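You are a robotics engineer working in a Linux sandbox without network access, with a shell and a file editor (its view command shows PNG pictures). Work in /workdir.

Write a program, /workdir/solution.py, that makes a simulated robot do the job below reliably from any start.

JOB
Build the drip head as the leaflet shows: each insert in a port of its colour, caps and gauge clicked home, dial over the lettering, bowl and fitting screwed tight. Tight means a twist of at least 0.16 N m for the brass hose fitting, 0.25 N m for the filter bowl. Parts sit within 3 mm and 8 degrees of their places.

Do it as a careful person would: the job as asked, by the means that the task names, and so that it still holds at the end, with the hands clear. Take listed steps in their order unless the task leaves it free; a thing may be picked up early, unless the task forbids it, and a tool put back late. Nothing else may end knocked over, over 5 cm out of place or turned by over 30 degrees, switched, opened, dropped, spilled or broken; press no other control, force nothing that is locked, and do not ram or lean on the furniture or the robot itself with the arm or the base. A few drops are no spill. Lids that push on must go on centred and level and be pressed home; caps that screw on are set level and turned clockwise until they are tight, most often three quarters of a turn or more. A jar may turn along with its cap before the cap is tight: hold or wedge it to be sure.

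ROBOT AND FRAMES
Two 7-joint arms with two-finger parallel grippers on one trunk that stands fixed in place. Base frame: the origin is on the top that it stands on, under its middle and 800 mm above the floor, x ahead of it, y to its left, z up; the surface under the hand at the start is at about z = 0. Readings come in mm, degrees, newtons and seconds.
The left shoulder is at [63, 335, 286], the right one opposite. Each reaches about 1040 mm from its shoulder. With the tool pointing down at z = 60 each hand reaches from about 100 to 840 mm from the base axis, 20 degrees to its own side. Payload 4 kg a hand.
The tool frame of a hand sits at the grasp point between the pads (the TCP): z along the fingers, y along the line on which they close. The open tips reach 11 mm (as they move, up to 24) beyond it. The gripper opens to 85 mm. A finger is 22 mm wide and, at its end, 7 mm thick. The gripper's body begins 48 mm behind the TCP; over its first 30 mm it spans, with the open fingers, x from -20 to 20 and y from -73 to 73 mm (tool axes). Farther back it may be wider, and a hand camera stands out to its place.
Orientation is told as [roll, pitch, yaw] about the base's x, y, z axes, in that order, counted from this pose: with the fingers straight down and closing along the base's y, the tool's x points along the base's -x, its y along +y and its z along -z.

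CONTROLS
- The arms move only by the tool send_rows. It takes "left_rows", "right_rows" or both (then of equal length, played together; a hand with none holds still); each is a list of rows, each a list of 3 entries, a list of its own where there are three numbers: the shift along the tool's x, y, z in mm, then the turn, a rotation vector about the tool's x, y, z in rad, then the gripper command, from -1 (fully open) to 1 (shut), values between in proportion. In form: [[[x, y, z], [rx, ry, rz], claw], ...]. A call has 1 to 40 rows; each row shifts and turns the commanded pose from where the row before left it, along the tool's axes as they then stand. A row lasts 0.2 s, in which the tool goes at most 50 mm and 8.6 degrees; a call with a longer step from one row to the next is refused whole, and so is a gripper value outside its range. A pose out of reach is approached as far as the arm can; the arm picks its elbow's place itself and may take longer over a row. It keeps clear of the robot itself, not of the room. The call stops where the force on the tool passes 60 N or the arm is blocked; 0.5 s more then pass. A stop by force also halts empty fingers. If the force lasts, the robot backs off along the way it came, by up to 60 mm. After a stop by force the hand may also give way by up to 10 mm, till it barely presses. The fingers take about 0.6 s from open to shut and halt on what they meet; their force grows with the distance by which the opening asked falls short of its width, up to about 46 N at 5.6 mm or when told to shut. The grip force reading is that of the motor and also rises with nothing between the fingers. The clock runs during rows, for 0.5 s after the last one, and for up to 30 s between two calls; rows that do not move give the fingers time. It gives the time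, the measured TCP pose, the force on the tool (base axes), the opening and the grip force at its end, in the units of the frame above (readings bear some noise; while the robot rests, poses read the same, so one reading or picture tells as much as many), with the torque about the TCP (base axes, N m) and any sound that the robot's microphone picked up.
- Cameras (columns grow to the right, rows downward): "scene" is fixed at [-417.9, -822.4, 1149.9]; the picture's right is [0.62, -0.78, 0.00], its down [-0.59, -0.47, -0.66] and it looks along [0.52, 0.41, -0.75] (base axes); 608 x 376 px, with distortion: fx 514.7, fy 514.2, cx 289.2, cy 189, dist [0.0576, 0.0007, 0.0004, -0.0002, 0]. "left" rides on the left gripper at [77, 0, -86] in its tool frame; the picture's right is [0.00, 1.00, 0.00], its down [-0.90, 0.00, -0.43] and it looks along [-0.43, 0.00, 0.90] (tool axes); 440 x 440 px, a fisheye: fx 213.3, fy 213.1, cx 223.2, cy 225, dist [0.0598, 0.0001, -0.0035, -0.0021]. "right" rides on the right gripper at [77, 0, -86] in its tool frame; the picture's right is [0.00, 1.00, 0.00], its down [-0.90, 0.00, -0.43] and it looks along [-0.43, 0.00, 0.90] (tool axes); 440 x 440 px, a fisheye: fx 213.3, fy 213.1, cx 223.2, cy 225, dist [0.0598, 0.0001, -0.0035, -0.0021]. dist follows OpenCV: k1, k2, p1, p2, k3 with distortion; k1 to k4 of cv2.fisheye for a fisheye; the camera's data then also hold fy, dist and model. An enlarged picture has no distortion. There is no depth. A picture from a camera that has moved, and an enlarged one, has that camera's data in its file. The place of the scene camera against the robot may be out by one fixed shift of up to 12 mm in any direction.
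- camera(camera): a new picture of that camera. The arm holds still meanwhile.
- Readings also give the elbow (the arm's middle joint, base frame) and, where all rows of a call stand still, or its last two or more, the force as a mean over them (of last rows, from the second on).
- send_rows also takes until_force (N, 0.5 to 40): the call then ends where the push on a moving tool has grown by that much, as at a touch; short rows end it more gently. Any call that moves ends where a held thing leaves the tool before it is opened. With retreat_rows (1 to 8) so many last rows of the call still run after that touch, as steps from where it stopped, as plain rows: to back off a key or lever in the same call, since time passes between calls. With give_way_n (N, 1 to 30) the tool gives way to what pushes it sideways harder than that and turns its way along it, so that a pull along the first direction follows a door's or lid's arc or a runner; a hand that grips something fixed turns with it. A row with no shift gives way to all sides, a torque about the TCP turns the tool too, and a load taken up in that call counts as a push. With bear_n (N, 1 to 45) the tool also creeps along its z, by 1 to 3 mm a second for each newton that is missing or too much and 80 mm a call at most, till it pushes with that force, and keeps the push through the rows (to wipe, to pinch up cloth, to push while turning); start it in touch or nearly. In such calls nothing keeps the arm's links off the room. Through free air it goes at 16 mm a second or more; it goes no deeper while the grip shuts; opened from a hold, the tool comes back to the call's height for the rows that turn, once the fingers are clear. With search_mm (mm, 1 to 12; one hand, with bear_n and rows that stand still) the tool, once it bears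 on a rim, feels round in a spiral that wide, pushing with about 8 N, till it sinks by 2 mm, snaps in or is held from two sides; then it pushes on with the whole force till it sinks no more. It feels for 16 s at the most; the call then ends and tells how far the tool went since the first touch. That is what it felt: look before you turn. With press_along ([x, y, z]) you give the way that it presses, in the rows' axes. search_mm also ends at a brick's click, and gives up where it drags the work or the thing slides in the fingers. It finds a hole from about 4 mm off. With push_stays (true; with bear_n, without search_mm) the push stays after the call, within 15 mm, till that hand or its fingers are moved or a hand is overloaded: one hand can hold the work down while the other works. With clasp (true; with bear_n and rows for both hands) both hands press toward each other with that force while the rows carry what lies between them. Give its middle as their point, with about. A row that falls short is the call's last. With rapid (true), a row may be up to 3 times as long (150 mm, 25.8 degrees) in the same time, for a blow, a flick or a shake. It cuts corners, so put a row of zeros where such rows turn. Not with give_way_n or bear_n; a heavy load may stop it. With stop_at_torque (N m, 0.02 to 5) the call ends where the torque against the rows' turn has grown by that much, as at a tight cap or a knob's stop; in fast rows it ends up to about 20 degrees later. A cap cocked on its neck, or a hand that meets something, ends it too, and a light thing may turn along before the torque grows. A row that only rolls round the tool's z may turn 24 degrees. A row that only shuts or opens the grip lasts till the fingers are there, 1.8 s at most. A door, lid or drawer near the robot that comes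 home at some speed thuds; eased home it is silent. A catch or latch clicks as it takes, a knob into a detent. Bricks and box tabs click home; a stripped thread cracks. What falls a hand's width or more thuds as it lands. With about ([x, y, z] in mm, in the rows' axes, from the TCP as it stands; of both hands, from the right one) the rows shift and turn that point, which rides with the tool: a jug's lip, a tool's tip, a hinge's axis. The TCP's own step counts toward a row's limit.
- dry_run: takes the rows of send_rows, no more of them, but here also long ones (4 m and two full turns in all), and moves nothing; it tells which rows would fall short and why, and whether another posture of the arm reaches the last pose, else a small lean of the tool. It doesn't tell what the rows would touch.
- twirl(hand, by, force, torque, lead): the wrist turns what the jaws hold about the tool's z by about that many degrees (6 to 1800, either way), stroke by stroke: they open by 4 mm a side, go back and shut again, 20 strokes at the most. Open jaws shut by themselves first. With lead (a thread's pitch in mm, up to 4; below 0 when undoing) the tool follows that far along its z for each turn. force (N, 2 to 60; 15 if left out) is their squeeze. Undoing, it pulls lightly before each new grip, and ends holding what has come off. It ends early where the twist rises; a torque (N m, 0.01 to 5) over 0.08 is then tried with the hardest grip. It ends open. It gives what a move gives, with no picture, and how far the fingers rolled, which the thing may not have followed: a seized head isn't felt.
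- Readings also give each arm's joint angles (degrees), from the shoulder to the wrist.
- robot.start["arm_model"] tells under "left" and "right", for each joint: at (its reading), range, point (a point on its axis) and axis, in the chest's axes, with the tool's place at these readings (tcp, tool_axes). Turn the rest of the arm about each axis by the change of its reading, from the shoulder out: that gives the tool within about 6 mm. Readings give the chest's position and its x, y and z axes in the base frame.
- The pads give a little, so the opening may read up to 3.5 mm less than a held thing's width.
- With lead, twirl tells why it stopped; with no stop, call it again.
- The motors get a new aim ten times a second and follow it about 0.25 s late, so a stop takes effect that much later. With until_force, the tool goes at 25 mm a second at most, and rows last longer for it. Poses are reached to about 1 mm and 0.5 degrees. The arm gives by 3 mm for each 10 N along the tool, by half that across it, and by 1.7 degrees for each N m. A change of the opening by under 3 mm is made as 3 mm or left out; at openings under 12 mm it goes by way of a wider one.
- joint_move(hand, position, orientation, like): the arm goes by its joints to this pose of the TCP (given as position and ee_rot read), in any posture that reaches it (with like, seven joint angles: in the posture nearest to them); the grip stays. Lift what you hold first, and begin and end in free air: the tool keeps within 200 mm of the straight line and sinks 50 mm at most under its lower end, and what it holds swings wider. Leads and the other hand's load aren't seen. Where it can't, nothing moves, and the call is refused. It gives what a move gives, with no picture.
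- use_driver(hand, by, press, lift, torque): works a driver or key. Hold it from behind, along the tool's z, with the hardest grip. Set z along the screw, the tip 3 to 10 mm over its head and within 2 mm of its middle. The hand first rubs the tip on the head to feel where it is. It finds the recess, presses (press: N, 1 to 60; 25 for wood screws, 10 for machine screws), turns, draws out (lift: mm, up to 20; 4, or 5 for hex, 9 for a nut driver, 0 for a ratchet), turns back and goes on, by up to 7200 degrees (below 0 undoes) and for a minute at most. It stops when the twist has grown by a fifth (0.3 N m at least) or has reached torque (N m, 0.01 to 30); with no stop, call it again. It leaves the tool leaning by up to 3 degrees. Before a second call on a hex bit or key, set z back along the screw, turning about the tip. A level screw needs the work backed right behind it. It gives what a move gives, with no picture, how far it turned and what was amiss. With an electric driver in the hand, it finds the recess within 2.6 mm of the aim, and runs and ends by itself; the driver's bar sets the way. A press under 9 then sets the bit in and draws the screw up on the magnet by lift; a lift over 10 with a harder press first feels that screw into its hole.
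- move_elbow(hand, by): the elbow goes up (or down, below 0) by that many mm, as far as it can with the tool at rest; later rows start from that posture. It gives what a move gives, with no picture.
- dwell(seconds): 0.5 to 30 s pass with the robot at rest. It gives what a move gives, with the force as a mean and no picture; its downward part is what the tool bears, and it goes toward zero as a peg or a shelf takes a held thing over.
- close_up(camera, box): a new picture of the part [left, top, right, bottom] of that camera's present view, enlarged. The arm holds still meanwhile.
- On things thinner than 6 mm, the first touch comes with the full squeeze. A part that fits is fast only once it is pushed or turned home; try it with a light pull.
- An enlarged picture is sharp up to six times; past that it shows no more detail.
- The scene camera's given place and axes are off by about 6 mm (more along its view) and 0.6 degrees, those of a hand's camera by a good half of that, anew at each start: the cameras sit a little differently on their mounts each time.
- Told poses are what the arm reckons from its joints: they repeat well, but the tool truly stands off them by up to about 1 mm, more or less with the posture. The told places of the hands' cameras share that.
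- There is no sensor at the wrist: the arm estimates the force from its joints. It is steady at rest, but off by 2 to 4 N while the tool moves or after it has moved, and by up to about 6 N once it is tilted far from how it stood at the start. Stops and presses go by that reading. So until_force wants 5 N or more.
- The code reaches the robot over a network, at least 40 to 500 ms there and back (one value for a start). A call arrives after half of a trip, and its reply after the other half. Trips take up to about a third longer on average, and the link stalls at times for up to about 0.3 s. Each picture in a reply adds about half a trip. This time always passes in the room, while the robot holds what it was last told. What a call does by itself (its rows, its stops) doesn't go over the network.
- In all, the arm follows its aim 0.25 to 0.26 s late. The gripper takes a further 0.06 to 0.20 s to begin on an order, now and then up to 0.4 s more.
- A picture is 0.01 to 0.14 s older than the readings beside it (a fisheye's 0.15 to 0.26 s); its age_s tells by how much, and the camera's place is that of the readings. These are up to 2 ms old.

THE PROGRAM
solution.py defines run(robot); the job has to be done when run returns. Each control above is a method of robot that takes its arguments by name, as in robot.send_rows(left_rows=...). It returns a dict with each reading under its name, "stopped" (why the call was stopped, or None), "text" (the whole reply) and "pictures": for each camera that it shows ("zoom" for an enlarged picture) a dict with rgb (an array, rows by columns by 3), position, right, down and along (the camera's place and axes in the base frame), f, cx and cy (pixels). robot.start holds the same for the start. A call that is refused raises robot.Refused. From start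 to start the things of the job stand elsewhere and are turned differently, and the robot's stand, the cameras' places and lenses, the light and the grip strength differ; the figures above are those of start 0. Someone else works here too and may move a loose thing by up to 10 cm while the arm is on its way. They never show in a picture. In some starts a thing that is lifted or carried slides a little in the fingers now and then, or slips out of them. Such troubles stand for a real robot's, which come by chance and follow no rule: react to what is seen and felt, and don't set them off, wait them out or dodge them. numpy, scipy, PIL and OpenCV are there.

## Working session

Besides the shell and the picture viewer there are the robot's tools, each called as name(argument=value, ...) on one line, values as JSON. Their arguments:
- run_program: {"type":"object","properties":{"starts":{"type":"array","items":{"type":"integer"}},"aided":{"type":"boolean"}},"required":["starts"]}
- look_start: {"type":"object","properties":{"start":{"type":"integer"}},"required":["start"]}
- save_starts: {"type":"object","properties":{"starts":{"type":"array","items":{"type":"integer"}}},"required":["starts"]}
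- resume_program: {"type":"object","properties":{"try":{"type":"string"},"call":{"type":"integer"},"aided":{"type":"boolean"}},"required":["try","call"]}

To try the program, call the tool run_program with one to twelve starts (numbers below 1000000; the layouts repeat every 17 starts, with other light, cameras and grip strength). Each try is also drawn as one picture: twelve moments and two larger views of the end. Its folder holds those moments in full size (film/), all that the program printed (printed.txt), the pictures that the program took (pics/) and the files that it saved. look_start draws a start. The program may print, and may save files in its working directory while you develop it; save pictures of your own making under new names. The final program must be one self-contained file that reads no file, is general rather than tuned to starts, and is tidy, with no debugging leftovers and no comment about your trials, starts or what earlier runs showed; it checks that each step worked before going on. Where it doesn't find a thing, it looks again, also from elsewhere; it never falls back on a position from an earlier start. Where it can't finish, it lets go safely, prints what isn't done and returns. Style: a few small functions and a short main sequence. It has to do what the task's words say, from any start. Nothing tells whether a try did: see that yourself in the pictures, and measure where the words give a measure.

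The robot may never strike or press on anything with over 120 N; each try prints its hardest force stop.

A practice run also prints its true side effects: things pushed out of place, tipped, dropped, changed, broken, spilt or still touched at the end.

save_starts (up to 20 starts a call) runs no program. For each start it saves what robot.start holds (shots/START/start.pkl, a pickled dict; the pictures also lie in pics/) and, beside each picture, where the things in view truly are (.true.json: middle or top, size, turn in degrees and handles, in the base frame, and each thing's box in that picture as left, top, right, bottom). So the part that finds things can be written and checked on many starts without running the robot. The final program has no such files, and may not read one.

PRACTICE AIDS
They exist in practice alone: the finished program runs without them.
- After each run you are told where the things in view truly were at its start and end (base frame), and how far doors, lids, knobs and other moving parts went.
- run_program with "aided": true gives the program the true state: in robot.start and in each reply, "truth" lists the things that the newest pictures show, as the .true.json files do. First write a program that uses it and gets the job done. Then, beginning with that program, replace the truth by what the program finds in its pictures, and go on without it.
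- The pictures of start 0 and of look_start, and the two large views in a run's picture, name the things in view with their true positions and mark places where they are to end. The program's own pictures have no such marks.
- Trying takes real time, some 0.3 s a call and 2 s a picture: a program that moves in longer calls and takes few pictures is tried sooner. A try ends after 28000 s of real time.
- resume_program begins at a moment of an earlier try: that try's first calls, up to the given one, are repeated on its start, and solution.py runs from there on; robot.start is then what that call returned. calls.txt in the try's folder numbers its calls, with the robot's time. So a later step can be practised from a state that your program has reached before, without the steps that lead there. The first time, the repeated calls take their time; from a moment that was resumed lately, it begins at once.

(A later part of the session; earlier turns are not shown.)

View /workdir/v/a.png

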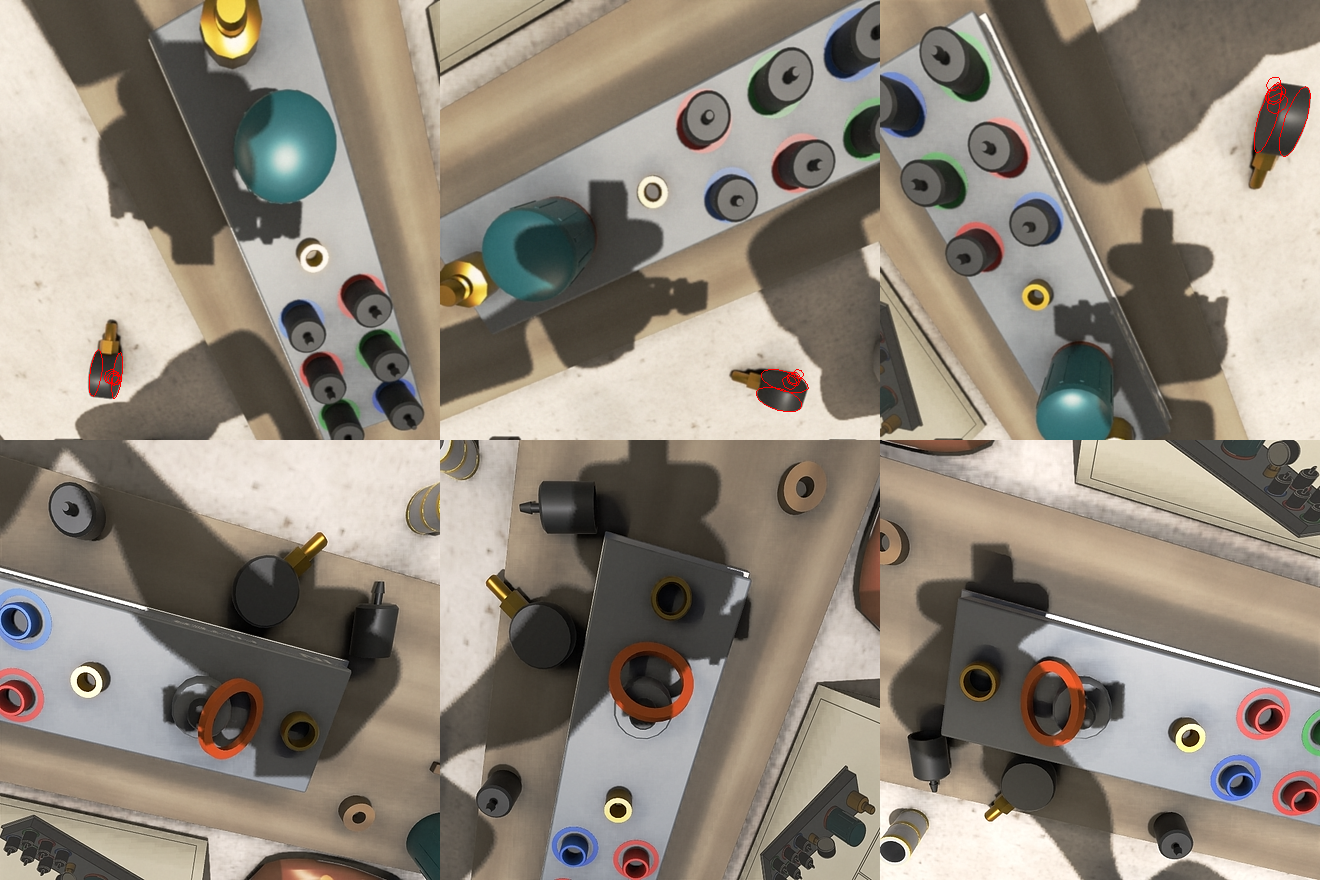

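```bash
cd /workdir && wc -l src/*.py && cat src/10_base.py src/20_outline.py
```

```text
   92 src/10_base.py
   65 src/20_outline.py
  265 src/30_arm.py
  159 src/40_sight.py
  103 src/50_world.py
  245 src/55_find.py
  193 src/60_bench.py
  192 src/65_plan.py
  370 src/70_work.py
   33 src/80_main.py
 1717 total
"""Builds the drip head of the leaflet with two arms and their hand cameras.

Lengths are in mm and angles in degrees. A pose is a 4x4 matrix in the base frame. A part's
own frame has its origin in the middle of its foot and z along its axis.
"""
import contextlib
import functools
import itertools

import cv2
import numpy as np
from scipy import ndimage, optimize
from scipy.spatial.transform import Rotation

X, Y, Z = np.eye(3)


class Trouble(Exception):
    """A step did not work out."""


# ---------------------------------------------------------------- geometry

def unit(v):
    return v / np.maximum(np.linalg.norm(v, axis=-1, keepdims=True), 1e-9)


def pose(place=(0, 0, 0), axes=np.eye(3)):
    T = np.eye(4)
    T[:3, :3], T[:3, 3] = axes, place
    return T


def turn(axis, degrees=1.0):
    return pose(axes=Rotation.from_rotvec(np.multiply(axis, degrees), degrees=True).as_matrix())


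def rotvec(T):
    return Rotation.from_matrix(T[:3, :3]).as_rotvec(degrees=True)


def raised(T, height):
    return pose(height * Z) @ T


def carry(T, points):
    """Points moved by one pose, or by each of a stack of poses."""
    return np.asarray(points, float) @ np.swapaxes(T[..., :3, :3], -1, -2) + T[..., None, :3, 3]


def angle(a, b):
    return np.degrees(np.arccos(np.clip(np.sum(unit(a) * unit(b), axis=-1), -1, 1)))


def swing(a, b):
    """The shortest turn that takes direction a to direction b."""
    return turn(unit(np.cross(a, b)), angle(a, b))


def rod(start, end, radius):
    """A solid cylinder: its pose, half length and radius."""
    start, end = np.array(start, float), np.array(end, float)
    way = end - start
    return (pose((start + end) / 2) @ swing(Z, way if way[2] >= 0 else -way),
            np.array([radius, np.linalg.norm(way) / 2]))


def box(low, high):
    """A solid box: its pose and half sizes."""
    return pose(np.add(low, high) / 2), np.subtract(high, low) / 2


def placed(T, solids):
    return [(T @ frame, half) for frame, half in solids]


def distance(points, solids):
    """The signed distance from each point to the nearest of the solids."""
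    flat = points.reshape(-1, 3).T
    nearest = np.full(flat.shape[1], 1e3)
    for frame, half in solids:
        local = frame[:3, :3].T @ flat - (frame[:3, 3] @ frame[:3, :3])[:, None]
        if len(half) == 2:
            local = np.array([np.sqrt(local[0] ** 2 + local[1] ** 2), local[2]])
        over = np.abs(local) - half[:, None]
        gaps = np.sqrt((np.maximum(over, 0) ** 2).sum(0)) + np.minimum(over.max(0), 0)
        nearest = np.minimum(nearest, gaps)
    return nearest.reshape(points.shape[:-1])


def nearby(solids, points, margin):
    return [solid for solid in solids if distance(points, [solid]).min() < margin]


# ---------------------------------------------------------------- shapes and their outlines

def turned(profile, rings=(), frame=np.eye(4)):
    """A turned piece: its pose, its profile of (radius, z) from the foot up, and further rings."""
    return frame, profile, rings


def circle(radius, z, spacing):
    a = np.linspace(0, 2 * np.pi, max(int(2 * np.pi * radius / spacing), 4), endpoint=False)
    out = np.stack([np.cos(a), np.sin(a), 0 * a], -1)
    return np.array([radius * out + z * Z, np.cross(Z, out)])


def contour(profile, rings, eye, spacing):
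    """Points and tangents on a turned piece's silhouette, sharp creases and further rings."""
    closed = np.array([(0, profile[0][1]), *profile, (0, profile[-1][1])])
    faces = unit(np.diff(closed, axis=0))[:, ::-1] * (1, -1)
    lines = [circle(r, z, spacing) for r, z in rings]
    for (r, z), below, above in zip(profile, faces, faces[1:]):
        ring = circle(r, z, spacing)
        sight = np.stack([ring[0, :, :2] @ eye[:2] / r - r, eye[2] - ring[0, :, 2]], -1)
        fronts = (sight @ below > 0).astype(int) + (sight @ above > 0)
        lines.append(ring[:, (fronts == 1) | (fronts == 2) & (r > 9 and below @ above < 0.5)])
    for (r0, z0), (r1, z1) in zip(profile, profile[1:]):
        length = np.hypot(r1 - r0, z1 - z0)
        if z1 > z0 and length > 4:
            lean = (r0 + (r1 - r0) / (z1 - z0) * (eye[2] - z0)) / max(np.hypot(*eye[:2]), 1e-6)
            t = np.linspace(0.1, 0.9, int(length / spacing) + 2)[:, None]
            for side in (-1, 1) if abs(lean) < 1 else ():
                a = np.arctan2(eye[1], eye[0]) + side * np.arccos(lean)
                out = np.array([np.cos(a), np.sin(a), 0])
                start, end = r0 * out + z0 * Z, r1 * out + z1 * Z
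                lines.append([start + t * (end - start), unit(end - start) + 0 * t])
    return np.concatenate(lines, axis=1)


def hidden(points, eye, solids, steps=np.geomspace(1, 300, 40)):
    """For each point, whether one of the solids lies between it and the eye."""
    way = eye - points
    steps = np.minimum(np.array(steps)[:, None], np.linalg.norm(way, axis=-1) - 30)
    rays = points + steps[..., None] * unit(way)
    if len(solids) > 8 and len(points):
        solids = nearby(solids, rays.mean(1), np.linalg.norm(points - points.mean(0), axis=1).max())
    return distance(rays, solids).min(0) < -0.2


class Shape:
    """A thing made of turned pieces."""

    def __init__(self, *pieces):
        self.pieces = pieces
        self.solids = [(frame @ pose((z0 + z1) / 2 * Z), np.array([min(r0, r1), (z1 - z0) / 2]))
                       for frame, profile, _ in pieces
                       for (r0, z0), (r1, z1) in zip(profile, profile[1:]) if z1 > z0]

    def outline(self, eye, spacing):
        """The points and tangents of the edges that an eye sees; all in the shape's own frame."""
        lines = []
        for frame, profile, rings in self.pieces:
            points, tangents = contour(profile, rings, carry(np.linalg.inv(frame), [eye])[0], spacing)
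            lines.append([carry(frame, points), tangents @ frame[:3, :3].T])
        lines = np.concatenate(lines, axis=1)
        return lines[:, ~hidden(lines[0], eye, self.solids, (1, 2, 4, 8, 14, 22, 32, 45))]
```

```bash
cd /workdir && cat src/30_arm.py src/40_sight.py
```

```text
# ---------------------------------------------------------------- the robot

DOWN = turn(Y, 180)
SHOULDERS = {"left": np.array([60., 330., 286.]), "right": np.array([60., -330., 286.])}
UPPER_ARM, FOREARM, WRIST_TO_TCP = 421, 314, 310
EASY_POSTURE = [-60, 13, 0, 85, 0, 82, -30]
FULL_OPENING = 85.0
TRUNK = [rod((0, 0, 0), (0, 0, 100), 49), box((-85, -35, 85), (70, 35, 115)),
         rod((-10, 0, 100), (-190, 0, 800), 32)]
TRUNK += [rod(s * (1, 1, 0), s + (0, 0, 50), 49) for s in SHOULDERS.values()]
TRUNK += [rod(s - (0, 0, 60), s + (0, 0, 50), 66) for s in SHOULDERS.values()]


def tip_reach(opening):
    """How far the finger tips stand out beyond the TCP."""
    return np.sqrt(57.15 ** 2 - (opening / 2 - 5.5) ** 2) - 33.15


def lattice(xs, ys, zs):
    return np.array(list(itertools.product(xs, ys, zs)), float)


def finger_points(opening):
    """Points on the two fingers, in the tool's frame."""
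    inner, tip = opening / 2, tip_reach(opening)
    one = np.vstack([lattice(np.linspace(-11, 11, 5), (inner, inner + 7), [tip]),
                     lattice((-11, 0, 11), (inner, inner + 7), tip - np.array([9, 18, 28, 37])),
                     lattice((-8, 8), [inner + 13], tip - np.array([7, 17, 27, 37]))])
    return np.vstack([one, one * (1, -1, 1)])


def finger_solids(opening):
    """The fingers, their links and the palm as boxes that hide what is behind them."""
    inner, tip = opening / 2, tip_reach(opening)
    one = [box((-11.5, inner - 0.3, tip - 38), (11.5, inner + 8, tip + 0.5)),
           box((-9, inner, tip - 38), (9, inner + 14, tip - 5)),
           box((-18, inner - 2, tip - 100), (18, inner + 33, tip - 37))]
    return one + placed(turn(Z, 180), one) + [box((-21, -42, -100), (21, 42, -47))]


def body_points(opening):
    """Points on the rest of the hand, its camera and the wrist, in the tool's frame."""
    inner, tip = opening / 2, tip_reach(opening)
    knuckle, hinge = np.array([inner + 32, tip - 45]), np.array([62 + inner / 4, tip - 95])
    link = [(x, side * y, z) for y, z in np.linspace(knuckle, hinge, 5)
            for x in (-17, 0, 17) for side in (-1, 1)]
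    ring = np.radians(np.arange(0, 360, 30))
    wrist = [(r * np.cos(a), r * np.sin(a), -z) for a in ring
             for r, z in ((38, 100), (38, 130), (39, 165), (39, 200), (42, 240), (55, 280), (58, 325))]
    return np.vstack([link, wrist,
                      lattice((-14, 14), (-inner - 16, -inner, inner, inner + 16), [tip - 42]),
                      lattice((-20, 20), (-28, -10, 10, 28), (-48, -65, -82)),
                      lattice([63], (-13, 0, 13), [-93]), lattice([85], (-13, 0, 13), [-83]),
                      lattice([98], (-13, 0, 13), [-106]),
                      lattice((-54, -32), (-16, 0, 16), (-83, -119)),
                      lattice((50, 77), (-45, -22, 0, 22, 45), (-130, -168))])


def clearance(tools, points, solids):
    """For each tool pose, the least gap between points on the hand and the solids."""
    points = carry(tools, points)
    return distance(points, nearby(solids, points.reshape(-1, 3)[::13], 50)).min(-1)


def strain(side, tools):
    """For each tool pose, how near the arm comes to its limits: 0 at ease, 1 at a limit."""
    shoulder, along = SHOULDERS[side], tools[..., :3, 2]
    wrist = tools[..., :3, 3] - WRIST_TO_TCP * along
    span = np.linalg.norm(wrist - shoulder, axis=-1, keepdims=True)
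    out = (wrist - shoulder) / span
    middle = (span ** 2 + UPPER_ARM ** 2 - FOREARM ** 2) / (2 * span)
    rise = np.sqrt(np.maximum(UPPER_ARM ** 2 - middle ** 2, 0))
    elbow = shoulder + middle * out + rise * unit(Z - out * out[..., 2:])
    behind = (shoulder[0] - wrist[..., 0]) / 60 - 0.5
    roll = angle(tools[..., :3, 1], np.cross(out, Z))
    return np.max([(300 - span[..., 0]) / 50, (span[..., 0] - 660) / 66, behind, (roll - 145) / 30,
                   (angle(wrist - elbow, along) - 85) / 27, 0 * behind], axis=0)


def tilt_and_yaw(tool):
    tilt = swing(-Z, tool[:3, 2])
    return rotvec(tilt), rotvec(tilt.T @ pose(axes=tool[:3, :3]) @ DOWN)[2]


def tool_pose(place, yaw=0.0, tilt=(0, 0, 0)):
    return pose(place) @ turn(tilt) @ turn(Z, yaw) @ DOWN


def camera_pose(picture):
    u, _, v = np.linalg.svd(np.column_stack([picture[axis] for axis in ("right", "down", "along")]))
    return pose(picture["position"], u @ v)


class Hand:
    """One arm: its commanded pose, its last readings and its camera's correction."""

    def __init__(self, robot, side):
        self.robot, self.side = robot, side
        self.asked = FULL_OPENING
        self.mount = np.eye(4)
        self.load = np.zeros((0, 3))
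        self.failures = []
        self.bearing = self.clicked = False
        self.aim = np.eye(4)
        self.note(robot.start)
        self.lens = robot.start["pictures"][side]
        self.eye = np.linalg.inv(self.pose) @ camera_pose(self.lens)

    def note(self, reply, touching=False):
        """Takes in a reply; the aim follows the arm where the two have parted."""
        self.reply = reply
        self.clicked |= "snap" in reply.get("heard", "")
        angles = Rotation.from_euler("xyz", self.read("ee_rot"), degrees=True)
        self.pose = pose(self.read("position"), angles.as_matrix()) @ DOWN
        off = np.linalg.inv(self.aim) @ self.pose
        parted = np.linalg.norm(off[:3, 3]) > 2.0 or np.linalg.norm(rotvec(off)) > 1.2
        if reply["stopped"] or (parted and not touching):
            self.aim = self.pose
        return reply

    def read(self, name):
        return np.array(self.reply[f"{self.side}_{name}"], float)

    def rows(self, path, step, step_turn=8.0, step_down=16.0):
        rows, now = [], self.aim
        for goal in path:
            leg = np.linalg.inv(now) @ goal
            spin = rotvec(leg)
            count = 1 + int(max(np.linalg.norm(leg[:3, 3]) / step, np.linalg.norm(spin) / step_turn,
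                                (now - goal)[2, 3] / step_down))
            for k in range(count):
                shift = turn(spin, k / count)[:3, :3].T @ leg[:3, 3] / count
                rows.append([shift.tolist(), np.radians(spin / count).tolist(),
                             1 - 2 * self.asked / FULL_OPENING])
            now = goal
        return rows

    def send(self, path, step=40.0, touching=False, **options):
        """Moves through the poses; tells why the move stopped early, if it did."""
        rows, self.aim = self.rows(path, step), path[-1]
        for first in range(0, len(rows), 40):
            reply = self.robot.send_rows(**{f"{self.side}_rows": rows[first:first + 40]}, **options)
            if reply["stopped"]:
                break
        return self.note(reply, touching)["stopped"]

    def move(self, *path, step=40.0):
        """Moves through free air."""
        stopped = self.send(path + path[-1:], step)
        if stopped and "left the tool" in stopped and not len(self.load):
            stopped = self.send(path + path[-1:], step)
        if stopped:
            raise Trouble(f"the {self.side} arm was stopped: {stopped}")

    def settle(self, goal):
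        """Moves to a pose and makes up for what the arm lags behind its aim."""
        self.move(goal, step=15)
        for _ in range(2):
            miss = goal[:3, 3] - self.pose[:3, 3]
            if np.linalg.norm(miss[:2]) > 0.4:
                self.move(pose(miss) @ self.aim)

    def feel(self, shift, force=7):
        """Moves slowly until it touches something; tells whether it did."""
        stopped = self.send([pose(shift) @ self.aim] * 2, step=4, until_force=force)
        if stopped and "left the tool" in stopped and len(self.load):
            raise Trouble(f"the part slipped out of the {self.side} hand")
        return bool(stopped)

    def grip(self, opening):
        self.asked = float(np.clip(opening, 0, FULL_OPENING))
        self.send([self.aim], touching=True)
        return self.read("opening")

    def reaches(self, path):
        rows = self.rows(path, 4000, 170, 4000)
        return "fall short" not in self.robot.dry_run(**{f"{self.side}_rows": rows})["text"]

    def look(self, points):
        """An enlarged picture that takes in the points."""
        local = carry(np.linalg.inv(self.pose @ self.eye @ self.mount), points)
        bent = np.radians(angle(local, Z))[:, None]
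        bent *= 1 + self.lens["dist"][0] * bent ** 2
        pixels = self.lens["f"] * bent * unit(local[:, :2]) + (self.lens["cx"], self.lens["cy"])
        size = len(self.lens["rgb"])
        half = np.clip(np.ptp(pixels, axis=0).max() / 2, size / 12, size / 3)
        middle = np.clip((pixels.min(0) + pixels.max(0)) / 2, half, size - half)
        corners = np.concatenate([middle - half, middle + half]).round().astype(int)
        reply = self.robot.close_up(camera=self.side, box=corners.tolist())
        return View(reply["pictures"]["zoom"], self)

    @property
    def twisted(self):
        """Whether the arm has drifted into a posture that leaves its joints little room."""
        return (abs(self.read("joint angles")[[0, 2, 4]]) > (135, 95, 125)).any()

    def unwind(self, place, yaw):
        """Goes by the joints to a pose in free air, in the arm's easy posture."""
        for _ in range(6):
            with contextlib.suppress(self.robot.Refused):
                self.note(self.robot.joint_move(hand=self.side, position=place, orientation=[0, 0, yaw], like=EASY_POSTURE))
                self.aim = self.pose
                return

    def solids(self):
        """The arm as an obstacle to the other one."""
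        tip, elbow = self.pose[:3, 3], self.read("elbow")
        wrist = tip - WRIST_TO_TCP * self.pose[:3, 2]
        return [rod(SHOULDERS[self.side], elbow, 55), rod(elbow, wrist, 55), rod(wrist, tip, 90)]

    def crossings(self, start, goal, height, bulge):
        """Ways from one pose to another at a height, round the shoulder; the least wound one first."""
        shoulder = SHOULDERS[self.side]
        ends = np.array([start[:3, 3], goal[:3, 3]]) - shoulder
        radius, bearing = np.hypot(*ends.T[:2]), np.degrees(np.arctan2(ends[:, 1], ends[:, 0]))
        (tilt0, yaw0), (tilt1, yaw1) = tilt_and_yaw(start), tilt_and_yaw(goal)
        sense = 1 if self.side == "left" else -1
        wound = sense * self.read("joint angles")[[4, 6]].sum() + bearing[1] - bearing[0]
        spin = (yaw1 - yaw0 + 180) % 360 - 180
        for spin in sorted((spin, spin - 360, spin + 360), key=lambda s: abs(wound - s))[:2]:
            path = []
            for t in np.linspace(0, 1, 9):
                place = (1 - t) * ends[0] + t * ends[1] + bulge * np.sin(np.pi * t) * X
                place[:2] *= max(1, min(*radius, 260) / np.hypot(*place[:2]))
                place += shoulder
                place[2] = max(place[2], height)
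                path.append(tool_pose(place, yaw0 + t * spin, (1 - t) * tilt0 + t * tilt1))
            yield [start, *path, goal]

    def gaps(self, path, solids):
        """For each leg of a path, the gaps between the hand, with its load, and the solids."""
        tools = np.array([pose((1 - t) * a[:3, 3] + t * b[:3, 3], b[:3, :3])
                          for a, b in zip(path, path[1:]) for t in (0.25, 0.5, 0.75, 1)])
        points = np.vstack([finger_points(self.asked)[::4], body_points(self.asked), self.load])
        return clearance(tools, points, solids).reshape(-1, 4)

    def outlet(self, tool, solids):
        """The tool pose or, where something overhangs it, one beside it from which the hand can rise."""
        least, rise = min(self.gaps([tool, tool], solids).min(), 4) - 1, max(290 - tool[2, 3], 0)
        shifts = patch(120, 30)
        asides = np.array([pose(shift) @ tool for shift in shifts])
        costs = np.linalg.norm(shifts, axis=1) * (1 + 2 * strain(self.side, asides) ** 4)
        for aside in asides[np.argsort(costs)]:
            if self.gaps([tool, *(raised(aside, h) for h in (0, rise / 2, rise))], solids).min() > least:
                return aside
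        return tool

    def travel(self, goal, solids, then=()):
        """Goes over the obstacles to a pose from which those in `then` are in reach; tells whether it got there."""
        first, last = self.outlet(self.aim, solids), self.outlet(goal, solids)
        start = min(self.gaps([first, first], solids).min(), 2) - 2
        heights = sorted({max(min(self.aim[2, 3], goal[2, 3]), height) for height in (0, 150, 200, 260, 340)})
        for (least, most), height, bulge in itertools.product(((12, np.inf), (5, 12)), heights, (0, 70)):
            for path in self.crossings(first, last, height, bulge):
                up, *across, down, aside = self.gaps(path + [goal], solids).min(1)
                if (up > start and least < min(across) <= most and min(down, aside) > 0
                        and self.reaches([*path, goal, *then])):
                    self.move(*path, goal)
                    return np.allclose(self.aim, goal, atol=(0.04, 0.04, 0.04, 5))
        return False

    def wariness(self, tools):
        """For each tool pose, how much it is like those in which the hand has had trouble."""
        alike = np.linalg.norm(tools[:, None] - np.reshape(self.failures, (-1, 4, 4)), axis=2) < (0.6, 0.6, 0.4, 40)
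        return (alike[..., 3] + 2 * alike.all(-1)).sum(1)


# ---------------------------------------------------------------- seeing

GREY, BLACK = "grey", "black"


def sample(image, pixels):
    count = pixels.size // 2
    rows = np.resize(np.float32(pixels), (count // 256 + 1, 256, 2))
    values = cv2.remap(image, rows, None, cv2.INTER_LINEAR, borderMode=cv2.BORDER_REPLICATE)
    return np.float32(values).reshape(rows.size // 2, -1)[:count].reshape(*pixels.shape[:-1], -1)


class View:
    """An enlarged picture of a hand's camera."""

    def __init__(self, picture, hand):
        self.hand, self.told = hand, camera_pose(picture)
        self.focal, self.centre = picture["f"], np.array([picture["cx"], picture["cy"]])
        self.size = np.array(picture["rgb"].shape[1::-1])
        self.soft = cv2.GaussianBlur(np.uint8(picture["rgb"]), (0, 0), 1.5)
        self.light = ndimage.maximum_filter(self.soft.max(-1), int(45 * self.scale(self.target(20)))).clip(1)
        self.tone = np.sqrt(np.float32(picture["rgb"]) + 4)
        self.fingers = placed(hand.pose, finger_solids(hand.read("opening")))

    @property
    def camera(self):
        return self.told @ self.hand.mount

    def rays(self, vectors):
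        lens = np.array([[self.focal, 0, self.centre[0]], [0, self.focal, self.centre[1]], Z])
        return vectors @ (self.camera[:3, :3] @ lens.T)

    def pixels(self, points):
        rays = self.rays(points - self.camera[:3, 3])
        return rays[..., :2] / np.maximum(rays[..., 2:], 1)

    def shows(self, points, margin=0):
        pixels = self.pixels(points)
        return ((pixels > margin) & (pixels < self.size - 1 - margin)).all(-1)

    def target(self, height):
        """The point at that height in the middle of the picture."""
        ray = self.camera[:3, :3] @ [*((self.size / 2 - self.centre) / self.focal), 1]
        return self.camera[:3, 3] + ray * (height - self.camera[2, 3]) / ray[2]

    def scale(self, point):
        """Pixels to the millimetre at that point."""
        return self.focal / max((point - self.camera[:3, 3]) @ self.camera[:3, 2], 1)

    @functools.lru_cache(32)
    def field(self, blur):
        """The direction of the edges as a doubled angle; its length is 1 on a clear edge."""
        tone = cv2.GaussianBlur(self.tone, (0, 0), blur)
        dx, dy = (cv2.Sobel(tone, -1, *order, ksize=1, scale=blur / 2) for order in ((1, 0), (0, 1)))
        xx, xy, yy = (np.einsum("ijk,ijk->ij", a, b) for a, b in ((dx, dx), (dx, dy), (dy, dy)))
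        energy = np.maximum(xx + yy, 0.35 * cv2.GaussianBlur(xx + yy, (0, 0), 1.5 * blur)) + 0.01
        return np.dstack([(xx - yy) / energy, 2 * xy / energy])

    def tint(self, points, colour):
        """How like a colour the picture is at the points, from 0 to 1."""
        pixels = self.pixels(points)
        rgb = sample(self.soft, pixels)
        saturation = np.ptp(rgb, axis=-1) / (rgb.max(-1) + 12)
        if colour in (GREY, BLACK):
            dark = np.clip((0.9 - rgb.max(-1) / sample(self.light, pixels)[..., 0]) / 0.2, 0, 1)
            return np.clip((0.3 - saturation) / 0.12, 0, 1) * (dark if colour == BLACK else 1)
        hue = cv2.cvtColor(rgb.reshape(1, -1, 3), cv2.COLOR_RGB2HSV)[0, :, 0].reshape(saturation.shape)
        off = np.abs((hue - colour[0] + 180) % 360 - 180)
        return np.clip((26 - off) / 12, 0, 1) * np.clip(2 * saturation / colour[1] - 1, 0, 1)

    def stripes(self, arcs):
        """How finely striped the picture is along some arcs that run side by side."""
        tone = sample(self.tone, self.pixels(arcs)).mean((0, 2))
        return np.abs(tone - ndimage.median_filter(tone, 9)).mean()

    def trace(self, shape, T, spacing, screens=None):
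        """A shape's outline in this view: points in space and their normals in the picture."""
        inverse = np.linalg.inv(T)
        points, tangents = shape.outline(carry(inverse, [self.camera[:3, 3]])[0], spacing)
        points, tangents = carry(T, points), tangents @ T[:3, :3].T
        if screens is not None:
            seen = self.shows(points, 3) & ~hidden(points, self.camera[:3, 3], self.fingers + screens)
            points, tangents = points[seen], tangents[seen]
        along = unit(self.pixels(points + 0.1 * tangents) - self.pixels(points))
        return points, along[:, ::-1] * (1, -1)

    def agreement(self, points, normals, blur, shifts=np.zeros((1, 3))):
        """How well edges in the picture follow an outline under each of the shifts."""
        if len(points) < 10:
            return np.zeros(len(shifts))
        nx, ny = normals.T
        doubled = np.stack([nx * nx - ny * ny, 2 * nx * ny], -1)
        doubled = np.float32(doubled - doubled.mean(0)).ravel()
        u, v, w = (np.float32(self.rays(points - self.camera[:3, 3])).T[:, None]
                   + np.float32(self.rays(shifts)).T[..., None])
        field = self.field(max(1, round(2 * blur * self.scale(points[0])) / 2))
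        found = cv2.remap(field, u / w, v / w, cv2.INTER_LINEAR)
        return found.reshape(len(shifts), -1) @ doubled / max(doubled @ doubled, 0.7 * len(points))

    def edges(self, pixels, normals, reach):
        """How far along its normal each pixel is from the likeliest edge, and how sure that is."""
        steps = np.arange(-reach - 1.5, reach + 1.6, 0.5)
        tone = sample(cv2.GaussianBlur(self.tone, (0, 0), 1.0),
                      pixels[:, None] + steps[:, None] * normals[:, None])
        slope = np.linalg.norm(tone[:, 2:] - tone[:, :-2], axis=-1)
        before, here, after, steps = slope[:, :-2], slope[:, 1:-1], slope[:, 2:], steps[2:-2]
        peaks = here * (here >= np.maximum(before, after))
        best = np.arange(len(pixels)), (np.sqrt(peaks) * np.exp(-(steps / reach) ** 2)).argmax(1)
        bend = np.maximum(2 * here[best] - before[best] - after[best], 1e-6)
        offsets = steps[best[1]] + 0.25 * np.clip((after[best] - before[best]) / bend, -1, 1)
        return offsets, np.clip((peaks[best] - 0.05) / 0.2, 0, 1)


def nudge(frame, change):
    """A small shift and turn, told in the axes of `frame`."""
    return frame @ pose(change[:3]) @ turn(change[3:]) @ np.linalg.inv(frame)


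def refine(shape, T, views, frame, spread, screens=(), reaches=(3, 2, 1.2, 0.8, 0.6)):
    """Fits a pose to the edges; `spread` is how far it may shift and turn in `frame`."""
    change, prior = np.zeros(6), 1 / np.square(spread)
    for reach in reaches:
        now = nudge(frame, change)
        slopes, gaps, weights = [np.zeros((0, 6))], [[]], [[]]
        for view in views:
            points, normals = view.trace(shape, now @ T, 1.5, list(screens))
            if len(points) > 5:
                pixels, scale = view.pixels(points), view.scale(points[0])
                offsets, sure = view.edges(pixels, normals, max(reach * scale, 2))
                steps = np.array([nudge(frame, change + 0.01 * e) for e in np.eye(6)])
                moved = view.pixels(carry(steps @ np.linalg.inv(now), points)) - pixels
                slopes.append((moved * normals).sum(-1).T / 0.01 / scale)
                gaps.append(offsets / scale)
                weights.append(sure * min(scale / 3, 1) ** 2)
        slopes, gaps, weights = map(np.concatenate, (slopes, gaps, weights))
        step = np.zeros(6)
        for _ in range(6):
            trust = 4 * weights / (1 + ((gaps - slopes @ step) / (0.35 * reach)) ** 2)
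            step = np.linalg.solve(slopes.T * trust @ slopes + np.diag(prior),
                                   slopes.T @ (trust * gaps) - prior * change)
        change += step
    return nudge(frame, change) @ T


def match(shape, T, view, screens=()):
    """How well a view bears out a pose: near 1 at best, near 0 if there is nothing."""
    return view.agreement(*view.trace(shape, T, 1.5, list(screens)), 0.4)[0]


def sweep(shape, T, shifts, view, blur, screens=None):
    """The agreement of a view with a pose under each of many small shifts."""
    return view.agreement(*view.trace(shape, T, 2.5 * blur, screens), blur, shifts)


def patch(reach, step):
    line = np.arange(-reach, reach + step / 2, step)
    return lattice(line, line, [0])
```

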